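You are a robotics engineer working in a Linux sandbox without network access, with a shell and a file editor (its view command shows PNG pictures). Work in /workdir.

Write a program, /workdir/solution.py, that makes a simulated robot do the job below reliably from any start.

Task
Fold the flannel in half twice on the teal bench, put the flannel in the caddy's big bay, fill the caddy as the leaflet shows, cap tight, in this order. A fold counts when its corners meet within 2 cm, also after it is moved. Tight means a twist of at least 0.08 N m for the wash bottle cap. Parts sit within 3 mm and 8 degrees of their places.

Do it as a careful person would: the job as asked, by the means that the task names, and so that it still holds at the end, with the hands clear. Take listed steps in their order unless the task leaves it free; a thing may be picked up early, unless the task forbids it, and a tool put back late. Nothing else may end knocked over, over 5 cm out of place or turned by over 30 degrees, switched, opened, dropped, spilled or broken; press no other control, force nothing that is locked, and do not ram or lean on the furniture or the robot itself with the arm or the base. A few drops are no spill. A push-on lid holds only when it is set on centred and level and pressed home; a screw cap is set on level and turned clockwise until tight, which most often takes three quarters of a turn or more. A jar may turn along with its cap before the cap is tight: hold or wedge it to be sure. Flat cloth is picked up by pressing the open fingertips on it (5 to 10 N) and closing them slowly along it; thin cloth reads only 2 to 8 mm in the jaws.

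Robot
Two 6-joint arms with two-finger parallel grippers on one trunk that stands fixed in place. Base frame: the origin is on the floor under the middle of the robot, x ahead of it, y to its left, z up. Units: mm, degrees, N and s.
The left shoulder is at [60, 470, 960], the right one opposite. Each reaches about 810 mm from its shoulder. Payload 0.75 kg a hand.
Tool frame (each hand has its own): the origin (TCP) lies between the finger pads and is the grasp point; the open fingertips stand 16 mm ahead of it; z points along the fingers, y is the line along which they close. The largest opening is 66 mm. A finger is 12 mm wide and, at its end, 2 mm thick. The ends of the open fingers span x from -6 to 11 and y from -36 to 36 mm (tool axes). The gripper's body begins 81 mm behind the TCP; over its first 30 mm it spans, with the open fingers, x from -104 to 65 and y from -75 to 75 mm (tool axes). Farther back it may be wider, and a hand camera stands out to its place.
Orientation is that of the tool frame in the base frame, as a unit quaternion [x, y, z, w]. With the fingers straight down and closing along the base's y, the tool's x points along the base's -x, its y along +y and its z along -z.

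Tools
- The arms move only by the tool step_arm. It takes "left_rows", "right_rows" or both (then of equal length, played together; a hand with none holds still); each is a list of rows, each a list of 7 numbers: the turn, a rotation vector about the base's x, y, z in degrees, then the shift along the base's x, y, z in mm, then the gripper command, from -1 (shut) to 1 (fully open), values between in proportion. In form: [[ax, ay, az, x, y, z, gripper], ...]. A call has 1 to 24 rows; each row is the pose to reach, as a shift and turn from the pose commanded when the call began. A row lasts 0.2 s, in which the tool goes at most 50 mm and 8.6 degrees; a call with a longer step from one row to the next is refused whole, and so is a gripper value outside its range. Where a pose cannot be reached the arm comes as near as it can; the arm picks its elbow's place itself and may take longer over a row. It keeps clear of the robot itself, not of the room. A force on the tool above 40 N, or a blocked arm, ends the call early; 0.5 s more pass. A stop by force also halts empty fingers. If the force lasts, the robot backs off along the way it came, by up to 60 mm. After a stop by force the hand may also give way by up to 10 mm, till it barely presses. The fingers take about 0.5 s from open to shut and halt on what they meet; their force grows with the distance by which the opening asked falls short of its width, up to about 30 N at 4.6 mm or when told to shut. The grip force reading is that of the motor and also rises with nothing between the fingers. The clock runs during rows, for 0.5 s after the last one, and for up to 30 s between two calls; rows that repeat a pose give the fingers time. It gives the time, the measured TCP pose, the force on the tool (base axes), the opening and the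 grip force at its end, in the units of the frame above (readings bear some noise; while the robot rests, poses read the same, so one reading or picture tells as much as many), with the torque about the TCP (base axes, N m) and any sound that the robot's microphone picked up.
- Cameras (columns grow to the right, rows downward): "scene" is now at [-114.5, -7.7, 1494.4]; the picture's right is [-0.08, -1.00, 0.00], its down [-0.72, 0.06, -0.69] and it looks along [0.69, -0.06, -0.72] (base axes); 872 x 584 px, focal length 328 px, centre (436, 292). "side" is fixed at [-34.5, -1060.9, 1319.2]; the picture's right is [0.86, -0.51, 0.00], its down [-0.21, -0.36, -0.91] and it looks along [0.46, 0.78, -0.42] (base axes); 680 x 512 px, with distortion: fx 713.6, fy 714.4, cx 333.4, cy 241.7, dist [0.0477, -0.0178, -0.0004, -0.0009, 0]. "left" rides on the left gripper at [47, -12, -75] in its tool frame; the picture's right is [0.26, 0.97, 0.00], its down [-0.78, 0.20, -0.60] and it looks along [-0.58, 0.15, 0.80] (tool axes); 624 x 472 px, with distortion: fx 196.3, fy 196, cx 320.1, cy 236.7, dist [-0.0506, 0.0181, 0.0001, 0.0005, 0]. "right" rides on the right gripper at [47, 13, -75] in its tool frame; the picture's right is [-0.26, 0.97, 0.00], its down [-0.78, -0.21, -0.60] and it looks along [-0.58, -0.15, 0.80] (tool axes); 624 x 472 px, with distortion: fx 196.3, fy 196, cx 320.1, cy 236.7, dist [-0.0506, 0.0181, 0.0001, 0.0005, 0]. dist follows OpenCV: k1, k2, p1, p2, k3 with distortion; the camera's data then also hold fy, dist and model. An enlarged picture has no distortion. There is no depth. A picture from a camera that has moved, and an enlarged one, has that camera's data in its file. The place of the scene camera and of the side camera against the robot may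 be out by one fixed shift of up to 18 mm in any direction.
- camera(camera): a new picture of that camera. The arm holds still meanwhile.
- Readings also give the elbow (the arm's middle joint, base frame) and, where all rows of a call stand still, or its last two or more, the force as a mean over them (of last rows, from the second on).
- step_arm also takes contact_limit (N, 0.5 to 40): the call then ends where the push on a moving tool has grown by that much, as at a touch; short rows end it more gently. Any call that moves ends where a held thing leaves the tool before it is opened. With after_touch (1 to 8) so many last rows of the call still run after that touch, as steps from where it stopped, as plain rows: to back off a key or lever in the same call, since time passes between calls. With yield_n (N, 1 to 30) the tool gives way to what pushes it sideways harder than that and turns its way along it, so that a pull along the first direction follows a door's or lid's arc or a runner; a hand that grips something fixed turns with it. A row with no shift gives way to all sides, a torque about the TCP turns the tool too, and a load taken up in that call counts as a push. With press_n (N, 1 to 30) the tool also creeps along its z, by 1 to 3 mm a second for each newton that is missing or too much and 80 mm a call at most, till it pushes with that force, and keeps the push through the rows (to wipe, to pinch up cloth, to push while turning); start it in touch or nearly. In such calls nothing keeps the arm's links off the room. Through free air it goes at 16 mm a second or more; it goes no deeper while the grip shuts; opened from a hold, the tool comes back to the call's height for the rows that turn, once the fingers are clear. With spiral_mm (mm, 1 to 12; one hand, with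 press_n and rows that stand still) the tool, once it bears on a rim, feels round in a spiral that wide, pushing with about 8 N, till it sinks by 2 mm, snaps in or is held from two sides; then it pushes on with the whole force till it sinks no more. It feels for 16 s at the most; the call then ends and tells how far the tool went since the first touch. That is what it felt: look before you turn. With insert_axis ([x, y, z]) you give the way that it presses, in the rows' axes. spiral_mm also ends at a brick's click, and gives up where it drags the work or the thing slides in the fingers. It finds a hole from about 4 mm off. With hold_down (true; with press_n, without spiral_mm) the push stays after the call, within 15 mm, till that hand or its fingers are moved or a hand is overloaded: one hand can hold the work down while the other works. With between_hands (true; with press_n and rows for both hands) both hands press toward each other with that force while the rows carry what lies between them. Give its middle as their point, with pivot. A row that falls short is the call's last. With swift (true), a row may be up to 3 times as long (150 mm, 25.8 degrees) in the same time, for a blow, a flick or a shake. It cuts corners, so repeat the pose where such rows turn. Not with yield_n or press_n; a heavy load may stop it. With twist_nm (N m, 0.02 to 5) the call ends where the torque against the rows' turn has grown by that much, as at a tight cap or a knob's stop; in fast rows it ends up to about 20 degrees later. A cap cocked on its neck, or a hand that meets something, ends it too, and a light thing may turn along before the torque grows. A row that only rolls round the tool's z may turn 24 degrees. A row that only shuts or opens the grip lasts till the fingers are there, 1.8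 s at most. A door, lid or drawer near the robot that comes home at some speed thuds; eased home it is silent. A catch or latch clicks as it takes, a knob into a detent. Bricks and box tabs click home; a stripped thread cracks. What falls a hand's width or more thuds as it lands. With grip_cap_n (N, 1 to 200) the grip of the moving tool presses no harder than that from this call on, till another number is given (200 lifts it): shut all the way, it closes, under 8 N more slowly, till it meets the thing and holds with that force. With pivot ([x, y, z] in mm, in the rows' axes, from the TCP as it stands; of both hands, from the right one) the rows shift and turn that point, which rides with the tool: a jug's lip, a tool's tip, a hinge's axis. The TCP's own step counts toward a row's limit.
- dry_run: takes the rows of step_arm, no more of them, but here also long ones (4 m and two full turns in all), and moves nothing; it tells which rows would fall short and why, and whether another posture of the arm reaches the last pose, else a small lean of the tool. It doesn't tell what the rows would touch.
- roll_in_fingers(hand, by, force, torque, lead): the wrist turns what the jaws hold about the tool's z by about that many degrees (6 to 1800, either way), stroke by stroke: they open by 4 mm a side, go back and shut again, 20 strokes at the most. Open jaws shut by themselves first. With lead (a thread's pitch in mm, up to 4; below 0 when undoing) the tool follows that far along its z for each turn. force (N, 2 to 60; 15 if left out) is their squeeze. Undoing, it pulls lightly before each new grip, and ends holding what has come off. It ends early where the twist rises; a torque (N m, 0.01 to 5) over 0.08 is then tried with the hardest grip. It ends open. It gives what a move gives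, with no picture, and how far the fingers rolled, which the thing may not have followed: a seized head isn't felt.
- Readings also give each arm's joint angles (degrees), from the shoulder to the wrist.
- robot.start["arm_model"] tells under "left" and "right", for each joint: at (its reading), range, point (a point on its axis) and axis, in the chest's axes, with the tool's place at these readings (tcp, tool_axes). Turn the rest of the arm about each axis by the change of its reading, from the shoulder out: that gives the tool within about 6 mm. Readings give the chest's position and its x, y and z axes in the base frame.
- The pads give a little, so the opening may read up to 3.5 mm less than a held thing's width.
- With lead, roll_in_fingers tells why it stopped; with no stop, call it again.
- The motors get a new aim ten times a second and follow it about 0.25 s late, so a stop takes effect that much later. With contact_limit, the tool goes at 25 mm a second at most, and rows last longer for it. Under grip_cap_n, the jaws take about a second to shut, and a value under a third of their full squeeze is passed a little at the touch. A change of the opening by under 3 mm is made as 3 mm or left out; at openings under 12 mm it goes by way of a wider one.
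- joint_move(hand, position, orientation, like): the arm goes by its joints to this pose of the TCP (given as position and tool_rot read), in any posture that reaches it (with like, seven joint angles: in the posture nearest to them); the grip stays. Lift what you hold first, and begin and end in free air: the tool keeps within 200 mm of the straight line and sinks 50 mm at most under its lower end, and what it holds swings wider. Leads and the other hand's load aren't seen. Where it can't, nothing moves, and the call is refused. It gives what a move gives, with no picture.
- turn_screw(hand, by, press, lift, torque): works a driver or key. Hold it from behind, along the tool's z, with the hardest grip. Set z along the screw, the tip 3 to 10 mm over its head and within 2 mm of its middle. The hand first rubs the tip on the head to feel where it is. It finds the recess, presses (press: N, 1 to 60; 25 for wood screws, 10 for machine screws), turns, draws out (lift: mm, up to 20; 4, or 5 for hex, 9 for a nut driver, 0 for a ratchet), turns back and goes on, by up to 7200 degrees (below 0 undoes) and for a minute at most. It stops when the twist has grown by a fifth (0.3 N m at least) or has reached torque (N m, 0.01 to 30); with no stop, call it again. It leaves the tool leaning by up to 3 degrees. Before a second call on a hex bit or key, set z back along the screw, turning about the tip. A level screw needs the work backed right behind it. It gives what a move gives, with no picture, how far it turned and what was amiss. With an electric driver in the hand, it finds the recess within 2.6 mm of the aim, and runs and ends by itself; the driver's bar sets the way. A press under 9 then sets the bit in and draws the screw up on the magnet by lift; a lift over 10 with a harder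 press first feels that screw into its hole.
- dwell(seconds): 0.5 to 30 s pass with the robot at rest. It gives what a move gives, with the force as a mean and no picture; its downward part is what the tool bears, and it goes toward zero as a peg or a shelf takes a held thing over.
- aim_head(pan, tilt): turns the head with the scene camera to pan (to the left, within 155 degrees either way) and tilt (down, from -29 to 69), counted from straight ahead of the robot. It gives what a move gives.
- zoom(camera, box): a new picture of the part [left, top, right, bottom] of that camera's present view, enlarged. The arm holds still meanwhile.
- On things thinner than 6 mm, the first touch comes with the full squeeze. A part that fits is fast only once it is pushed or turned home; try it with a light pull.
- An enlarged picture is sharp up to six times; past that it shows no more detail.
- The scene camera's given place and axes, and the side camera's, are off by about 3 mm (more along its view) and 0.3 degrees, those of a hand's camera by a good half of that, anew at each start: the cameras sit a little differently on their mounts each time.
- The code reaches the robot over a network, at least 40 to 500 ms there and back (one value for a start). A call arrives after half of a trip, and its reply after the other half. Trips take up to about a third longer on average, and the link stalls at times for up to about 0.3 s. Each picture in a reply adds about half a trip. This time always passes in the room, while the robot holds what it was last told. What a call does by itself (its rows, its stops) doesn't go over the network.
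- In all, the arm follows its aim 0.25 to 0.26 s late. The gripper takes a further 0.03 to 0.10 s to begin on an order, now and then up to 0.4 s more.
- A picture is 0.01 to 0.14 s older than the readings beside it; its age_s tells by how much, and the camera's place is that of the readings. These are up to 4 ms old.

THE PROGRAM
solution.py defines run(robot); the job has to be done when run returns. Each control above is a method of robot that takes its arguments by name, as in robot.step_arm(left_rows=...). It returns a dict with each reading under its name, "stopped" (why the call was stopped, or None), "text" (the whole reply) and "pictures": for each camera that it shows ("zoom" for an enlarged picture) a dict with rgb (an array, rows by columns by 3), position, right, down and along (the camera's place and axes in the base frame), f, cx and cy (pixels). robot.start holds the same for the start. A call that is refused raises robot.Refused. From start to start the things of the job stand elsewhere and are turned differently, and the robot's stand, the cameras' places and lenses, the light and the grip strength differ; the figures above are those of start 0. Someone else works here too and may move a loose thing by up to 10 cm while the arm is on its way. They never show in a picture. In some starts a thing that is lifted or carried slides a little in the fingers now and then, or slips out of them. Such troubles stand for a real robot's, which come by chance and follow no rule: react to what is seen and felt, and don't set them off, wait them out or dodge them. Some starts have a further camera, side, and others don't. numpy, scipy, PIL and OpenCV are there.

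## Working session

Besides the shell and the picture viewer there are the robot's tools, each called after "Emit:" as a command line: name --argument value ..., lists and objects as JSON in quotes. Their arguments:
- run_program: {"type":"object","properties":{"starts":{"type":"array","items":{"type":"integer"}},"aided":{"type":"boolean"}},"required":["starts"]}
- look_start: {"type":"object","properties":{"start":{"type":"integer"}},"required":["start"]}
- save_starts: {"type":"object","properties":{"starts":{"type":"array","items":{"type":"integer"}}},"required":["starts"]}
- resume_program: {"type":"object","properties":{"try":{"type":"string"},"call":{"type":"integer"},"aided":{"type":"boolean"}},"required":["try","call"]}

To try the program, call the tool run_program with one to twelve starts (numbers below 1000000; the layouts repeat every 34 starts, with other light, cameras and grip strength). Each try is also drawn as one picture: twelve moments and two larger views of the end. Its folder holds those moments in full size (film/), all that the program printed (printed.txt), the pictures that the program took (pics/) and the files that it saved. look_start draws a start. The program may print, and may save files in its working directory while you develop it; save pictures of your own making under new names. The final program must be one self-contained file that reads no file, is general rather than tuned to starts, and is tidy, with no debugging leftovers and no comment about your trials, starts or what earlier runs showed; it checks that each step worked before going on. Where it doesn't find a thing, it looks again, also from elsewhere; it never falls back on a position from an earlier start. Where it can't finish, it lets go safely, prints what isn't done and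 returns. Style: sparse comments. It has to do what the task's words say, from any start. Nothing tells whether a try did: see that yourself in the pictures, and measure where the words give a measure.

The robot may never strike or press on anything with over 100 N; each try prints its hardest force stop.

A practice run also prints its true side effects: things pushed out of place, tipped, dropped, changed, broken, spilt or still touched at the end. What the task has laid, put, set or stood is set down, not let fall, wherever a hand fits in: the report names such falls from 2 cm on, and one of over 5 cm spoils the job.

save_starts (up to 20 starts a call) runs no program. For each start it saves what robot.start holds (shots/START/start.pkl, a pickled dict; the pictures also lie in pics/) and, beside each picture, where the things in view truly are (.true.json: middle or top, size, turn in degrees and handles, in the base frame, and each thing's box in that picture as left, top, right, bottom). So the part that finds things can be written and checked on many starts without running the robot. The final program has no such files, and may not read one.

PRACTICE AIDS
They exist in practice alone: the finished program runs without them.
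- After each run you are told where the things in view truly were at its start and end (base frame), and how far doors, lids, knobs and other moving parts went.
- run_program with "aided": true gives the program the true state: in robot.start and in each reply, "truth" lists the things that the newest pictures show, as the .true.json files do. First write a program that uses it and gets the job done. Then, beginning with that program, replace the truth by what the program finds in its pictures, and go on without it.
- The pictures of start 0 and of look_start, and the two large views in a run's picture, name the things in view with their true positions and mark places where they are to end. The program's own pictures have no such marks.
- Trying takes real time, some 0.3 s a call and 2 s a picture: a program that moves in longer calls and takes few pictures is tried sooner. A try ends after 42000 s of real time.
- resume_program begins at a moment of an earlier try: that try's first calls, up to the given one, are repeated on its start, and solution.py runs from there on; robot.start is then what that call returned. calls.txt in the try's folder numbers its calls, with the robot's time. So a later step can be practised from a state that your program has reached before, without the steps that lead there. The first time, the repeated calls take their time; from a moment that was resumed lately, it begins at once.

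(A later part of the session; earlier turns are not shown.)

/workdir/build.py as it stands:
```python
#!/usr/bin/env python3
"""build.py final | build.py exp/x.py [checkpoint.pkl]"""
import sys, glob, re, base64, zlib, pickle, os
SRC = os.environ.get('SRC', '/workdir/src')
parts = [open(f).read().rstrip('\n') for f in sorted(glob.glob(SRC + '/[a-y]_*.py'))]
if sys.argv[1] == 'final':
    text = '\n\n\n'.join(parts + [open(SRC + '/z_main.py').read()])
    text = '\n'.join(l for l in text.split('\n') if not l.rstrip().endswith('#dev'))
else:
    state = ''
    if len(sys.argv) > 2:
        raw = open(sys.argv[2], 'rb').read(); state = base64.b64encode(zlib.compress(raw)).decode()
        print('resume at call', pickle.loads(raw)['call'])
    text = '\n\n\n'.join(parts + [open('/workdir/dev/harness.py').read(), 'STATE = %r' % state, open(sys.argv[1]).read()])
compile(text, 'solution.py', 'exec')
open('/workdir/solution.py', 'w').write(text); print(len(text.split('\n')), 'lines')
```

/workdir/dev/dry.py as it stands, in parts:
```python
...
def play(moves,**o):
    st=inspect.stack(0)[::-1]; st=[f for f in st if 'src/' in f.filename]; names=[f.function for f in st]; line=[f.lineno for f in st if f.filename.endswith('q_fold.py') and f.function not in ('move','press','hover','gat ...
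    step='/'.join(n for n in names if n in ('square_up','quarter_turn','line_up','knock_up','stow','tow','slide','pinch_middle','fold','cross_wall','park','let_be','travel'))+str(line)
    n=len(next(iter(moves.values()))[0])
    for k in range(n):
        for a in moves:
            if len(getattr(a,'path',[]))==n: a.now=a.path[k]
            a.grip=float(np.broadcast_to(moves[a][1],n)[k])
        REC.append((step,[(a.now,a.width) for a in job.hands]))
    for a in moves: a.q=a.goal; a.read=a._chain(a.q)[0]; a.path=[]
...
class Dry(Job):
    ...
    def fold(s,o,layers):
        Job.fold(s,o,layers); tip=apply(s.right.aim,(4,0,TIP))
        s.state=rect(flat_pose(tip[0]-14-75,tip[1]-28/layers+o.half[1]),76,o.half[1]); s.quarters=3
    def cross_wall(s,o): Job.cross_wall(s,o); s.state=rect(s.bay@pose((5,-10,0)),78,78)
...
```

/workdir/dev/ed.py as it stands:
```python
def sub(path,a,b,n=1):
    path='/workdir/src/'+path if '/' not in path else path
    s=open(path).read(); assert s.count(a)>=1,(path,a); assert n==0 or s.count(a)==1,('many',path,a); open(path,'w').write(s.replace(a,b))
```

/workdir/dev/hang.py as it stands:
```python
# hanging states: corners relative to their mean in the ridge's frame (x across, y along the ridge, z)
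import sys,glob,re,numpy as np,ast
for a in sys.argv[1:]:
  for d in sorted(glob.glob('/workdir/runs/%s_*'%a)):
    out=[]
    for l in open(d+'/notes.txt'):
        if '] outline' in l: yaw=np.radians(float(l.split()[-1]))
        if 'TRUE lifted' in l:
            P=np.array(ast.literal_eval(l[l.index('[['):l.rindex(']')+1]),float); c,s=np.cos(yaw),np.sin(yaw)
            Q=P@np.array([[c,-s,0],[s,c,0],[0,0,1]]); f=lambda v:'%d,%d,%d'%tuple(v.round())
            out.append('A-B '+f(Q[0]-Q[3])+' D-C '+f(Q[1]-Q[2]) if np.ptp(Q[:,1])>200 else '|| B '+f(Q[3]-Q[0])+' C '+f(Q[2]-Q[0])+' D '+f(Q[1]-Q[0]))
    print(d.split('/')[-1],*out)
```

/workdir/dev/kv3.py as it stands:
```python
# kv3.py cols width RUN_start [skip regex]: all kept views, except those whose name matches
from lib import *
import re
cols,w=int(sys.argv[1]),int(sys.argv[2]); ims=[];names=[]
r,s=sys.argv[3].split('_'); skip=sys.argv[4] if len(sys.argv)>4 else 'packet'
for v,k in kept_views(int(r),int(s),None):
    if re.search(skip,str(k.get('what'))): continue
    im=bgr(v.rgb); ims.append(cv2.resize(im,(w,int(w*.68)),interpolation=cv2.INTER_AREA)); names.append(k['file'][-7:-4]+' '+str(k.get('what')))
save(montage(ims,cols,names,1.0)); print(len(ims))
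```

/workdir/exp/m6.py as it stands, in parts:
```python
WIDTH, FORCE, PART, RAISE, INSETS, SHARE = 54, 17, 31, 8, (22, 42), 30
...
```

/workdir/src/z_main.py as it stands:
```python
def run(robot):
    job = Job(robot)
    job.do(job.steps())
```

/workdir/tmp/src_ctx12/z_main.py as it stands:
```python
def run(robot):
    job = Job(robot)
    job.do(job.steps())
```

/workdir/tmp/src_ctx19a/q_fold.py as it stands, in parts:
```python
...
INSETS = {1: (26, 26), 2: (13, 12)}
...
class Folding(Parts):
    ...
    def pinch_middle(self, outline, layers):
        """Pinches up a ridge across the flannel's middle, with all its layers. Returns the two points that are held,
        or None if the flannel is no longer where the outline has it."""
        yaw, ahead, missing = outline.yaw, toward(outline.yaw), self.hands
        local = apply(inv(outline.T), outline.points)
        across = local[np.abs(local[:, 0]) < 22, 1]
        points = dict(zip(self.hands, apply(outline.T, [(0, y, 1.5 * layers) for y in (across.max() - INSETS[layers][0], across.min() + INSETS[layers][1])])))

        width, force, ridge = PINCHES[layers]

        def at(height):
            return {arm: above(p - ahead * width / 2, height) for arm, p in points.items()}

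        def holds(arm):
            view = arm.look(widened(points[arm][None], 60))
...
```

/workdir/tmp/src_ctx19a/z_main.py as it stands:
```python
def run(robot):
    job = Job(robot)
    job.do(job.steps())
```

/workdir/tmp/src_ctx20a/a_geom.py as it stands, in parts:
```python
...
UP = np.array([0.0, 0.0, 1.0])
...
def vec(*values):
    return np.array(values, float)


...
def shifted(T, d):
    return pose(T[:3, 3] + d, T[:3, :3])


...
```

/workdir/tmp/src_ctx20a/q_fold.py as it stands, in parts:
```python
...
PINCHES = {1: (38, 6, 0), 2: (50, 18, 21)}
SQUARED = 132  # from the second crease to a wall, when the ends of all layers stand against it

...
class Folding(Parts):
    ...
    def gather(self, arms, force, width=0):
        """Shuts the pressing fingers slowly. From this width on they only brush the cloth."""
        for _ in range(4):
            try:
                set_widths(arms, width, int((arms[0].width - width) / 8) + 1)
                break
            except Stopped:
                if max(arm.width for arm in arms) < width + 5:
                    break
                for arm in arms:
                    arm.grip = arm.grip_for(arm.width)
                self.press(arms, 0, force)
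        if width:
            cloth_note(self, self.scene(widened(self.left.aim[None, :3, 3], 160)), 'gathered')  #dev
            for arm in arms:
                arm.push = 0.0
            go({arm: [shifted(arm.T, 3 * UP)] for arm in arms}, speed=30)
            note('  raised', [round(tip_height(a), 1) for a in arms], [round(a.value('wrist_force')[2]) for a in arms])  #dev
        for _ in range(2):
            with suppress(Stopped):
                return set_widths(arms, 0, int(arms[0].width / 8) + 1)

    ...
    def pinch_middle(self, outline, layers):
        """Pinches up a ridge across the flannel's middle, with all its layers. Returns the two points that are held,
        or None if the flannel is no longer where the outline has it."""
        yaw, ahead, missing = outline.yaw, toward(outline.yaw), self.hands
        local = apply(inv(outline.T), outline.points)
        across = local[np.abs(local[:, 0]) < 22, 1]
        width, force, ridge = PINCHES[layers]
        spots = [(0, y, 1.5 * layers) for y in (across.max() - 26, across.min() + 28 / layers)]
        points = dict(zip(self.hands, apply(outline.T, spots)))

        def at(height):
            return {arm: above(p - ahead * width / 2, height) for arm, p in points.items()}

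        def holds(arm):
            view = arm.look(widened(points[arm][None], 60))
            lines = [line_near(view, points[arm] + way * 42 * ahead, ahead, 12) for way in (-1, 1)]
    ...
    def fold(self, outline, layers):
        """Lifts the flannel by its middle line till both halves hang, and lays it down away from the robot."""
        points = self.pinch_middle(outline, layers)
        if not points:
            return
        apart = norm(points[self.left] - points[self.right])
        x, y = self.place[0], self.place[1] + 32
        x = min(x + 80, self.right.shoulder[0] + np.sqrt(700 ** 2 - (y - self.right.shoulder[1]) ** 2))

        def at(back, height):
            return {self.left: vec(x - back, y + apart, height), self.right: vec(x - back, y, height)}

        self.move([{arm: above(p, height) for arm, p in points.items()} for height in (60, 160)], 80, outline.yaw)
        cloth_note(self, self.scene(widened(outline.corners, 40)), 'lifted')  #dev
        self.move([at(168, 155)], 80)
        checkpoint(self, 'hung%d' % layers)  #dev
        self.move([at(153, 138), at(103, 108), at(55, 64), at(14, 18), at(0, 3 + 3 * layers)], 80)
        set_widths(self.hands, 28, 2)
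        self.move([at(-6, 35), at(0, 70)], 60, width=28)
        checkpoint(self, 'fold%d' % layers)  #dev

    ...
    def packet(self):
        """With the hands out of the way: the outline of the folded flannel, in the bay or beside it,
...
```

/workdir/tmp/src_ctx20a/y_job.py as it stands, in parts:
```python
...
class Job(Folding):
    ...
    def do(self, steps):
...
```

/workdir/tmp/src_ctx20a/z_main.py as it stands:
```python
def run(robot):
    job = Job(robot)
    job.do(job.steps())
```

```bash
cd /workdir/dev; cat > /tmp/e.py <<'EOF'
from ed import sub
sub('q_fold.py', "SQUARED = 132 ", "INSETS = {1: (26, 28), 2: (26, 14)}\nRAISE = 3\nSQUARED = 132 ")
sub('q_fold.py', "(across.max() - 26, across.min() + 28 / layers)", "(across.max() - INSETS[layers][0], across.min() + INSETS[layers][1])")
sub('q_fold.py', "shifted(arm.T, 3 * UP)", "shifted(arm.T, RAISE * UP)")
sub('q_fold.py', """        x = min(x + 80, self.right.shoulder[0] + np.sqrt(700 ** 2 - (y - self.right.shoulder[1]) ** 2))

        def at(back, height):
            return {self.left: vec(x - back, y + apart, height), self.right: vec(x - back, y, height)}
""", """        if layers == 1:
            way, x = -1, max(x - 60, 320)
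        else:
            way, x = 1, min(x + 80, self.right.shoulder[0] + np.sqrt(700 ** 2 - (y - self.right.shoulder[1]) ** 2))

        def at(back, height):
            return {self.left: vec(x - way * back, y + apart, height), self.right: vec(x - way * back, y, height)}
""")
EOF
python3 - < /tmp/e.py; cd ..; cat > exp/w1.py <<'EOF'
INSETS[2] = (14, 22); RAISE = 1.5
def square_up(self):
    self.packet()
Job.square_up = square_up
def experiment(job):
    steps = job.steps()
    job.do(steps[job.caddy is not None:2])
EOF
sed -i 's/s.state=rect(flat_pose(tip\[0\]-14-75,tip\[1\]-28\/layers+o.half\[1\]),76,o.half\[1\])/s.state=rect(flat_pose(tip[0]+(-89 if layers>1 else 80),tip[1]-INSETS[layers][1]+o.half[1]),76,o.half[1])/' dev/dry.py; cd dev; ONLY=fold python3 dry.py 1 13 5 2>&1 | tail -20; cd ..; ./build.py exp/w1.py
```

```text
1 [435.0, -20.0]
     fold/pinch_middle[182] {'Rcaddy': 4}
     fold/pinch_middle[184] {'Rcaddy': 4}
13 [385.0, -70.0]
     fold/pinch_middle[182] {'Rcaddy': 4}
     fold/pinch_middle[184] {'Rcaddy': 4}
5 [535.0, -170.0]
     fold/pinch_middle[182] {'Rcaddy': 4}
     fold/pinch_middle[184] {'Rcaddy': 4}
2248 lines
```

Emit:
run_program --starts '[1,28,5,13]' --aided true

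```text
start 1: the program ran to its end; ended at 0 s after 0 calls; force stops 0; side effects: none; picture: runs/147_start1/film.png
truly, at the start (base frame, mm): flannel middle [464.0, 303.0, 741.0], its own corners [[309.0, 461.0, 741.0], [306.0, 159.0, 741.0], [610.0, 150.0, 741.0], [613.0, 453.0, 743.0]], 100% lying open; teal bench top [570.0, 130.0, 740.0], turned -90.0 degrees; caddy's big bay top [501.0, -20.0, 748.0], turned -90.0 degrees; velvet record brush middle [295.0, -239.0, 758.0], turned -92.0 degrees; record wash bottle middle [713.0, -272.0, 780.0], turned -80.0 degrees; record weight middle [364.0, -228.0, 758.0], turned 132.0 degrees; spindle adapter middle [444.0, -363.0, 749.0], turned 64.0 degrees; spindle adapter middle [470.0, -269.0, 749.0], turned 37.0 degrees; stylus brush middle [531.0, -256.0, 760.0], turned 161.0 degrees; wash bottle cap middle [359.0, -161.0, 749.0], turned -168.0 degrees; brush stand middle [545.0, -185.0, 749.0], turned 180.0 degrees; record care caddy middle [435.0, -20.0, 761.0], turned -90.0 degrees
truly, at the end (base frame, mm): flannel middle [464.0, 303.0, 741.0], its own corners [[309.0, 461.0, 741.0], [306.0, 159.0, 741.0], [610.0, 150.0, 741.0], [613.0, 453.0, 743.0]], 100% lying open; teal bench top [570.0, 130.0, 740.0], turned -90.0 degrees; caddy's big bay top [501.0, -20.0, 748.0], turned -90.0 degrees; velvet record brush middle [295.0, -239.0, 758.0], turned -92.0 degrees; record wash bottle middle [713.0, -272.0, 780.0], turned -80.0 degrees; record weight middle [364.0, -228.0, 758.0], turned 132.0 degrees; spindle adapter middle [444.0, -363.0, 749.0], turned 64.0 degrees; spindle adapter middle [470.0, -269.0, 749.0], turned 37.0 degrees; stylus brush middle [531.0, -256.0, 760.0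], turned 161.0 degrees; wash bottle cap middle [359.0, -161.0, 749.0], turned -168.0 degrees; brush stand middle [545.0, -185.0, 749.0], turned 180.0 degrees; record care caddy middle [435.0, -20.0, 761.0], turned -90.0 degrees
^^^^
  File "solution.py", line 2243, in square_up
    self.packet()
    ^^^^^^^^^^^
AttributeError: 'numpy.ndarray' object has no attribute 'packet'

start 28: the program ran to its end; ended at 0 s after 0 calls; force stops 0; side effects: none; picture: runs/147_start28/film.png
truly, at the start (base frame, mm): flannel middle [492.0, 115.0, 741.0], its own corners [[315.0, 249.0, 741.0], [357.0, -50.0, 741.0], [658.0, -14.0, 741.0], [617.0, 285.0, 743.0]], 100% lying open; teal bench top [620.0, -20.0, 740.0], turned -90.0 degrees; caddy's big bay top [551.0, -170.0, 748.0], turned -90.0 degrees; velvet record brush middle [347.0, -338.0, 758.0], turned -91.0 degrees; record wash bottle middle [290.0, -314.0, 780.0], turned -92.0 degrees; record weight middle [469.0, -522.0, 758.0], turned 115.0 degrees; spindle adapter middle [569.0, -467.0, 749.0], turned 72.0 degrees; spindle adapter middle [639.0, -419.0, 749.0], turned 13.0 degrees; stylus brush middle [496.0, -316.0, 760.0], turned 131.0 degrees; wash bottle cap middle [448.0, -422.0, 749.0], turned 84.0 degrees; record care caddy middle [485.0, -170.0, 761.0], turned -90.0 degrees; brush stand middle [595.0, -335.0, 749.0], turned -180.0 degrees
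truly, at the end (base frame, mm): flannel middle [492.0, 115.0, 741.0], its own corners [[315.0, 249.0, 741.0], [357.0, -50.0, 741.0], [658.0, -14.0, 741.0], [617.0, 285.0, 743.0]], 100% lying open; teal bench top [620.0, -20.0, 740.0], turned -90.0 degrees; caddy's big bay top [551.0, -170.0, 748.0], turned -90.0 degrees; velvet record brush middle [347.0, -338.0, 758.0], turned -91.0 degrees; record wash bottle middle [290.0, -314.0, 780.0], turned -92.0 degrees; record weight middle [469.0, -522.0, 758.0], turned 115.0 degrees; spindle adapter middle [569.0, -467.0, 749.0], turned 72.0 degrees; spindle adapter middle [639.0, -419.0, 749.0], turned 13.0 degrees; stylus brush middle [496.0, -316.0, 760.0], turned 131.0 degrees; wash bottle cap middle [448.0, -422.0, 749.0], turned 84.0 degrees; record care caddy middle [485.0, -170.0, 761.0], turned -90.0 degrees; brush stand middle [595.0, -335.0, 749.0], turned -180.0 degrees
^^^^
  File "solution.py", line 2243, in square_up
    self.packet()
    ^^^^^^^^^^^
AttributeError: 'numpy.ndarray' object has no attribute 'packet'

start 5: the program ran to its end; ended at 0 s after 0 calls; force stops 0; side effects: none; picture: runs/147_start5/film.png
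truly, at the start (base frame, mm): flannel middle [511.0, 173.0, 741.0], its own corners [[325.0, 294.0, 741.0], [388.0, -1.0, 741.0], [686.0, 56.0, 741.0], [624.0, 352.0, 743.0]], 100% lying open; teal bench top [670.0, -20.0, 740.0], turned -90.0 degrees; caddy's big bay top [601.0, -170.0, 748.0], turned -90.0 degrees; velvet record brush middle [376.0, -417.0, 758.0], turned 109.0 degrees; record wash bottle middle [774.0, -379.0, 780.0], turned -127.0 degrees; record weight middle [617.0, -405.0, 758.0], turned -59.0 degrees; spindle adapter middle [705.0, -390.0, 749.0], turned -115.0 degrees; spindle adapter middle [484.0, -492.0, 749.0], turned -58.0 degrees; stylus brush middle [503.0, -429.0, 760.0], turned -48.0 degrees; wash bottle cap middle [541.0, -359.0, 749.0], turned -131.0 degrees; record care caddy middle [535.0, -170.0, 761.0], turned -90.0 degrees
truly, at the end (base frame, mm): flannel middle [511.0, 173.0, 741.0], its own corners [[325.0, 294.0, 741.0], [388.0, -1.0, 741.0], [686.0, 56.0, 741.0], [624.0, 352.0, 743.0]], 100% lying open; teal bench top [670.0, -20.0, 740.0], turned -90.0 degrees; caddy's big bay top [601.0, -170.0, 748.0], turned -90.0 degrees; velvet record brush middle [376.0, -417.0, 758.0], turned 109.0 degrees; record wash bottle middle [774.0, -379.0, 780.0], turned -127.0 degrees; record weight middle [617.0, -405.0, 758.0], turned -59.0 degrees; spindle adapter middle [705.0, -390.0, 749.0], turned -115.0 degrees; spindle adapter middle [484.0, -492.0, 749.0], turned -58.0 degrees; stylus brush middle [503.0, -429.0, 760.0], turned -48.0 degrees; wash bottle cap middle [541.0, -359.0, 749.0], turned -131.0 degrees; record care caddy middle [535.0, -170.0, 761.0], turned -90.0 degrees
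^^^^
  File "solution.py", line 2243, in square_up
    self.packet()
    ^^^^^^^^^^^
AttributeError: 'numpy.ndarray' object has no attribute 'packet'

start 13: the program ran to its end; ended at 0 s after 0 calls; force stops 0; side effects: none; picture: runs/147_start13/film.png
truly, at the start (base frame, mm): flannel middle [407.0, 221.0, 741.0], its own corners [[224.0, 346.0, 741.0], [281.0, 50.0, 741.0], [580.0, 100.0, 741.0], [523.0, 397.0, 743.0]], 100% lying open; teal bench top [520.0, 80.0, 740.0], turned -90.0 degrees; caddy's big bay top [451.0, -70.0, 748.0], turned -90.0 degrees; velvet record brush middle [253.0, -323.0, 758.0], turned 102.0 degrees; record wash bottle middle [326.0, -277.0, 780.0], turned -84.0 degrees; record weight middle [357.0, -422.0, 758.0], turned 125.0 degrees; spindle adapter middle [404.0, -323.0, 749.0], turned 5.0 degrees; spindle adapter middle [646.0, -256.0, 749.0], turned -81.0 degrees; stylus brush middle [387.0, -259.0, 760.0], turned 34.0 degrees; wash bottle cap middle [611.0, -397.0, 749.0], turned 51.0 degrees; brush stand middle [495.0, -235.0, 749.0], turned 180.0 degrees; record care caddy middle [385.0, -70.0, 761.0], turned -90.0 degrees; leaflet middle [683.0, 13.0, 873.0], turned -87.0 degrees
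truly, at the end (base frame, mm): flannel middle [407.0, 221.0, 741.0], its own corners [[224.0, 346.0, 741.0], [281.0, 50.0, 741.0], [580.0, 100.0, 741.0], [523.0, 397.0, 743.0]], 100% lying open; teal bench top [520.0, 80.0, 740.0], turned -90.0 degrees; caddy's big bay top [451.0, -70.0, 748.0], turned -90.0 degrees; velvet record brush middle [253.0, -323.0, 758.0], turned 102.0 degrees; record wash bottle middle [326.0, -277.0, 780.0], turned -84.0 degrees; record weight middle [357.0, -422.0, 758.0], turned 125.0 degrees; spindle adapter middle [404.0, -323.0, 749.0], turned 5.0 degrees; spindle adapter middle [646.0, -256.0, 749.0], turned -81.0 degrees; stylus brush middle [387.0, -259.0, 760.0], turned 34.0 degrees; wash bottle cap middle [611.0, -397.0, 749.0], turned 51.0 degrees; brush stand middle [495.0, -235.0, 749.0], turned 180.0 degrees; record care caddy middle [385.0, -70.0, 761.0], turned -90.0 degrees; leaflet middle [683.0, 13.0, 873.0], turned -87.0 degrees
^^^^
  File "solution.py", line 2243, in square_up
    self.packet()
    ^^^^^^^^^^^
AttributeError: 'numpy.ndarray' object has no attribute 'packet'
```

```bash
cd /workdir; cat > exp/w1.py <<'EOF'
INSETS[2] = (14, 22); RAISE = 1.5
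Job.square_up = lambda self: self.packet()
def experiment(job):
    steps = job.steps()
    job.do(steps[job.caddy is not None:2])
EOF
python3 - <<'EOF'
s=open('build.py').read()
s=s.replace("compile(text, 'solution.py', 'exec')","compile(text, 'solution.py', 'exec')\nnames = re.findall(r'^(?:def|class) (\\w+)', text, re.M)\nassert len(names) == len(set(names)), [n for n in names if names.count(n) > 1]")
open('build.py','w').write(s)
EOF
./build.py exp/w1.py
```

```text
2246 lines
```

Emit:
run_program --starts '[1,28,5,13]' --aided true

```text
start 1: the program ran to its end; ended at 260 s after 122 calls; force stops 0; side effects: none; picture: runs/148_start1/film.png
truly, at the start (base frame, mm): flannel middle [464.0, 303.0, 741.0], its own corners [[309.0, 461.0, 741.0], [306.0, 159.0, 741.0], [610.0, 150.0, 741.0], [613.0, 453.0, 743.0]], 100% lying open; teal bench top [570.0, 130.0, 740.0], turned -90.0 degrees; caddy's big bay top [501.0, -20.0, 748.0], turned -90.0 degrees; velvet record brush middle [295.0, -239.0, 758.0], turned -92.0 degrees; record wash bottle middle [713.0, -272.0, 780.0], turned -80.0 degrees; record weight middle [364.0, -228.0, 758.0], turned 132.0 degrees; spindle adapter middle [444.0, -363.0, 749.0], turned 64.0 degrees; spindle adapter middle [470.0, -269.0, 749.0], turned 37.0 degrees; stylus brush middle [531.0, -256.0, 760.0], turned 161.0 degrees; wash bottle cap middle [359.0, -161.0, 749.0], turned -168.0 degrees; brush stand middle [545.0, -185.0, 749.0], turned 180.0 degrees; record care caddy middle [435.0, -20.0, 761.0], turned -90.0 degrees
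truly, at the end (base frame, mm): flannel middle [344.0, 212.0, 746.0], its own corners [[265.0, 175.0, 741.0], [243.0, 186.0, 742.0], [268.0, 135.0, 741.0], [282.0, 144.0, 741.0]], 30% lying open; teal bench top [570.0, 130.0, 740.0], turned -90.0 degrees; caddy's big bay top [501.0, -20.0, 748.0], turned -90.0 degrees; velvet record brush middle [295.0, -239.0, 758.0], turned -92.0 degrees; record wash bottle middle [713.0, -272.0, 780.0], turned -80.0 degrees; record weight middle [364.0, -228.0, 758.0], turned 132.0 degrees; spindle adapter middle [444.0, -363.0, 749.0], turned 64.0 degrees; spindle adapter middle [470.0, -269.0, 749.0], turned 37.0 degrees; stylus brush middle [531.0, -256.0, 760.0], turned 161.0 degrees; wash bottle cap middle [359.0, -161.0, 749.0], turned -168.0 degrees

start 28: the program ran to its end; ended at 188 s after 99 calls; force stops 0; side effects: none; picture: runs/148_start28/film.png
truly, at the start (base frame, mm): flannel middle [492.0, 115.0, 741.0], its own corners [[315.0, 249.0, 741.0], [357.0, -50.0, 741.0], [658.0, -14.0, 741.0], [617.0, 285.0, 743.0]], 100% lying open; teal bench top [620.0, -20.0, 740.0], turned -90.0 degrees; caddy's big bay top [551.0, -170.0, 748.0], turned -90.0 degrees; velvet record brush middle [347.0, -338.0, 758.0], turned -91.0 degrees; record wash bottle middle [290.0, -314.0, 780.0], turned -92.0 degrees; record weight middle [469.0, -522.0, 758.0], turned 115.0 degrees; spindle adapter middle [569.0, -467.0, 749.0], turned 72.0 degrees; spindle adapter middle [639.0, -419.0, 749.0], turned 13.0 degrees; stylus brush middle [496.0, -316.0, 760.0], turned 131.0 degrees; wash bottle cap middle [448.0, -422.0, 749.0], turned 84.0 degrees; record care caddy middle [485.0, -170.0, 761.0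], turned -90.0 degrees; brush stand middle [595.0, -335.0, 749.0], turned -180.0 degrees
truly, at the end (base frame, mm): flannel middle [453.0, 70.0, 747.0], its own corners [[388.0, 36.0, 741.0], [381.0, 44.0, 741.0], [374.0, -11.0, 744.0], [394.0, 0.0, 741.0]], 31% lying open; teal bench top [620.0, -20.0, 740.0], turned -90.0 degrees; caddy's big bay top [551.0, -170.0, 748.0], turned -90.0 degrees; velvet record brush middle [347.0, -338.0, 758.0], turned -91.0 degrees; record wash bottle middle [290.0, -314.0, 780.0], turned -92.0 degrees; record weight middle [469.0, -522.0, 758.0], turned 115.0 degrees; spindle adapter middle [569.0, -467.0, 749.0], turned 72.0 degrees; spindle adapter middle [639.0, -419.0, 749.0], turned 13.0 degrees; stylus brush middle [496.0, -316.0, 760.0], turned 131.0 degrees; wash bottle cap middle [448.0, -422.0, 749.0], turned 84.0 degrees; brush stand middle [595.0, -335.0, 749.0], turned -180.0 degrees; record care caddy middle [485.0, -170.0, 761.0], turned -90.0 degrees

start 5: the program ran to its end; ended at 211 s after 111 calls; force stops 0; side effects: none; picture: runs/148_start5/film.png
truly, at the start (base frame, mm): flannel middle [511.0, 173.0, 741.0], its own corners [[325.0, 294.0, 741.0], [388.0, -1.0, 741.0], [686.0, 56.0, 741.0], [624.0, 352.0, 743.0]], 100% lying open; teal bench top [670.0, -20.0, 740.0], turned -90.0 degrees; caddy's big bay top [601.0, -170.0, 748.0], turned -90.0 degrees; velvet record brush middle [376.0, -417.0, 758.0], turned 109.0 degrees; record wash bottle middle [774.0, -379.0, 780.0], turned -127.0 degrees; record weight middle [617.0, -405.0, 758.0], turned -59.0 degrees; spindle adapter middle [705.0, -390.0, 749.0], turned -115.0 degrees; spindle adapter middle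 [484.0, -492.0, 749.0], turned -58.0 degrees; stylus brush middle [503.0, -429.0, 760.0], turned -48.0 degrees; wash bottle cap middle [541.0, -359.0, 749.0], turned -131.0 degrees; record care caddy middle [535.0, -170.0, 761.0], turned -90.0 degrees
truly, at the end (base frame, mm): flannel middle [490.0, 82.0, 748.0], its own corners [[495.0, 126.0, 741.0], [383.0, 119.0, 741.0], [427.0, -26.0, 743.0], [437.0, -19.0, 741.0]], 34% lying open; teal bench top [670.0, -20.0, 740.0], turned -90.0 degrees; caddy's big bay top [601.0, -170.0, 748.0], turned -90.0 degrees; velvet record brush middle [376.0, -417.0, 758.0], turned 109.0 degrees; record wash bottle middle [774.0, -379.0, 780.0], turned -127.0 degrees; record weight middle [617.0, -405.0, 758.0], turned -59.0 degrees; spindle adapter middle [705.0, -390.0, 749.0], turned -115.0 degrees; spindle adapter middle [484.0, -492.0, 749.0], turned -58.0 degrees; stylus brush middle [503.0, -429.0, 760.0], turned -48.0 degrees; wash bottle cap middle [541.0, -359.0, 749.0], turned -131.0 degrees; brush stand middle [645.0, -335.0, 749.0], turned -180.0 degrees; record care caddy middle [535.0, -170.0, 761.0], turned -90.0 degrees
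Not done: fold the flannel twice (the flannel does not lie flat and square)

start 13: the program ran to its end; ended at 223 s after 115 calls; force stops 0; side effects: none; picture: runs/148_start13/film.png
truly, at the start (base frame, mm): flannel middle [407.0, 221.0, 741.0], its own corners [[224.0, 346.0, 741.0], [281.0, 50.0, 741.0], [580.0, 100.0, 741.0], [523.0, 397.0, 743.0]], 100% lying open; teal bench top [520.0, 80.0, 740.0], turned -90.0 degrees; caddy's big bay top [451.0, -70.0, 748.0], turned -90.0 degrees; velvet record brush middle [253.0, -323.0, 758.0], turned 102.0 degrees; record wash bottle middle [326.0, -277.0, 780.0], turned -84.0 degrees; record weight middle [357.0, -422.0, 758.0], turned 125.0 degrees; spindle adapter middle [404.0, -323.0, 749.0], turned 5.0 degrees; spindle adapter middle [646.0, -256.0, 749.0], turned -81.0 degrees; stylus brush middle [387.0, -259.0, 760.0], turned 34.0 degrees; wash bottle cap middle [611.0, -397.0, 749.0], turned 51.0 degrees; brush stand middle [495.0, -235.0, 749.0], turned 180.0 degrees; record care caddy middle [385.0, -70.0, 761.0], turned -90.0 degrees; leaflet middle [683.0, 13.0, 873.0], turned -87.0 degrees
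truly, at the end (base frame, mm): flannel middle [396.0, 180.0, 750.0], its own corners [[401.0, 244.0, 741.0], [290.0, 218.0, 742.0], [332.0, 77.0, 742.0], [339.0, 80.0, 741.0]], 33% lying open; teal bench top [520.0, 80.0, 740.0], turned -90.0 degrees; caddy's big bay top [451.0, -70.0, 748.0], turned -90.0 degrees; velvet record brush middle [253.0, -323.0, 758.0], turned 102.0 degrees; record wash bottle middle [326.0, -277.0, 780.0], turned -84.0 degrees; record weight middle [357.0, -422.0, 758.0], turned 125.0 degrees; spindle adapter middle [404.0, -323.0, 749.0], turned 5.0 degrees; spindle adapter middle [646.0, -256.0, 749.0], turned -81.0 degrees; stylus brush middle [387.0, -259.0, 760.0], turned 34.0 degrees; wash bottle cap middle [611.0, -397.0, 749.0], turned 51.0 degrees; brush stand middle [495.0, -235.0, 749.0], turned 180.0 degrees
Not done: fold the flannel twice (the flannel does not lie flat and square)
```

```bash
cd /workdir/dev; python3 hang.py 148 146; grep -E "TRUE|ridge|raised|tips|line " ../runs/148_start28/notes.txt | cut -c1-190; python3 kv3.py 5 330 148_28 2>&1 | tail -2
```

```text
148_start1 A-B -6,5,-6 D-C -6,-1,3 || B -15,-35,27 C -57,-43,28 D -57,3,0
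148_start13 A-B -6,5,-6 D-C -6,-3,4 || B -60,-126,25 C -75,-118,26 D -119,4,0
148_start28 A-B -5,5,-6 D-C -5,6,2 || B -27,-42,26 C -64,-47,27 D -64,10,0
148_start5 A-B -5,6,-6 D-C -7,-1,4 || B -70,-116,26 C -78,-120,26 D -115,-9,0
146_start1 A-B -6,4,-8 D-C -12,1,2 || B -20,-11,0 C -21,-16,-3 D -29,-7,8
146_start13 A-B -5,7,-5 D-C -7,0,4 || B -4,-14,-2 C -12,-22,-6 D -13,-17,-1
146_start14 A-B -3,2,-8 D-C -5,-1,2 || B -10,-14,-5 C -19,-22,-5 D -21,-14,-1
146_start28 A-B -4,6,-5 D-C -5,1,2 || B -3,-22,-14 C -27,-18,-13 D -28,-14,-1
146_start3 A-B -6,4,-8 D-C -7,0,3 || B -19,-8,-5 C -38,-13,-9 D -35,-2,8
146_start5 A-B -6,7,-5 D-C -6,-5,4 || B -4,-7,-2 C -11,-19,-4 D -13,-15,1
[33 50s] outline [[307.0, 246.0], [351.0, -50.0], [650.0, -12.0], [608.0, 285.0]] [315.17 307.73] 7.78
[33 50s]    TRUE flannel [[310, 249, 1], [352, -50, 1], [653, -14, 1], [612, 285, 3]] top 4.00 AB 304 DC 303 max 432
[37 61s]   line left 3.75
[38 61s]   line right 0.25
[41 65s]   tips [('left', array([0.62, 0.93, 2.29])), ('right', array([ 0.43, -1.1 ,  0.24]))]
[44 72s]    TRUE pinched [[329, 253, 1], [371, -47, 1], [634, -17, 1], [593, 283, 3]] top 15.00 AB 266 DC 265 max 407
[45 72s]   ridge left 4.50 [-42.2, 42.7]
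[46 72s]   ridge right 2.10 [-40.7, 41.5]
[48 76s]    TRUE lifted [[462, 265, 19], [499, -27, 27], [505, -32, 25], [468, 261, 25]] top 177.00 AB 9 DC 8 max 300
[57 98s] outline [[357.0, 260.0], [356.0, -37.0], [499.0, -36.0], [495.0, 266.0]] [151. 306.] 0.65
[57 98s]    TRUE flannel [[503, 268, 1], [498, -35, 1], [504, -36, 3], [499, 266, 4]] top 15.00 AB 5 DC 6 max 304
[71 135s] outline [[277.0, 93.0], [289.0, -54.0], [584.0, -31.0], [572.0, 115.0]] [303.89 156.04] 4.47
[71 135s]    TRUE flannel [[591, -33, 1], [294, -47, 1], [291, -54, 3], [588, -29, 4]] top 15.00 AB 6 DC 8 max 301
[75 146s]   line left -0.25
[76 146s]   line right 2.25
[80 150s]   tips [('left', array([ 0.63, -1.4 ,  1.26])), ('right', array([ 0.74, -2.97, -0.83]))]
[82 153s]    TRUE gathered [[592, -15, 1], [295, -31, 2], [306, -47, 1], [575, -20, 4]] top 17.00 AB 18 DC 19 max 297
[83 154s]   raised [np.float64(3.9), np.float64(-0.8)] [-4, -3]
[85 156s]    TRUE pinched [[591, -11, 1], [293, -30, 2], [307, -49, 1], [573, -17, 4]] top 21.00 AB 19 DC 24 max 299
[86 156s]   ridge left 3.10 [-45.0, 34.0]
[87 156s]   ridge right 2.40 [-42.8, 43.0]
[89 160s]    TRUE lifted [[472, 22, 1], [407, 27, 1], [412, -30, 28], [448, -22, 27]] top 178.00 AB 56 DC 63 max 84
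[98 188s] outline [[383.0, 158.0], [366.0, -10.0], [523.0, -32.0], [532.0, 124.0]] [180.52 177.03] -7.42
[98 188s]    TRUE flannel [[383, 36, 1], [376, 44, 1], [369, -11, 4], [389, 0, 1]] top 27.00 AB 36 DC 56 max 56
[99 188s]    TRUE packet [[383, 36, 1], [376, 44, 1], [369, -11, 4], [389, 0, 1]] top 27.00 AB 36 DC 56 max 56
17
```

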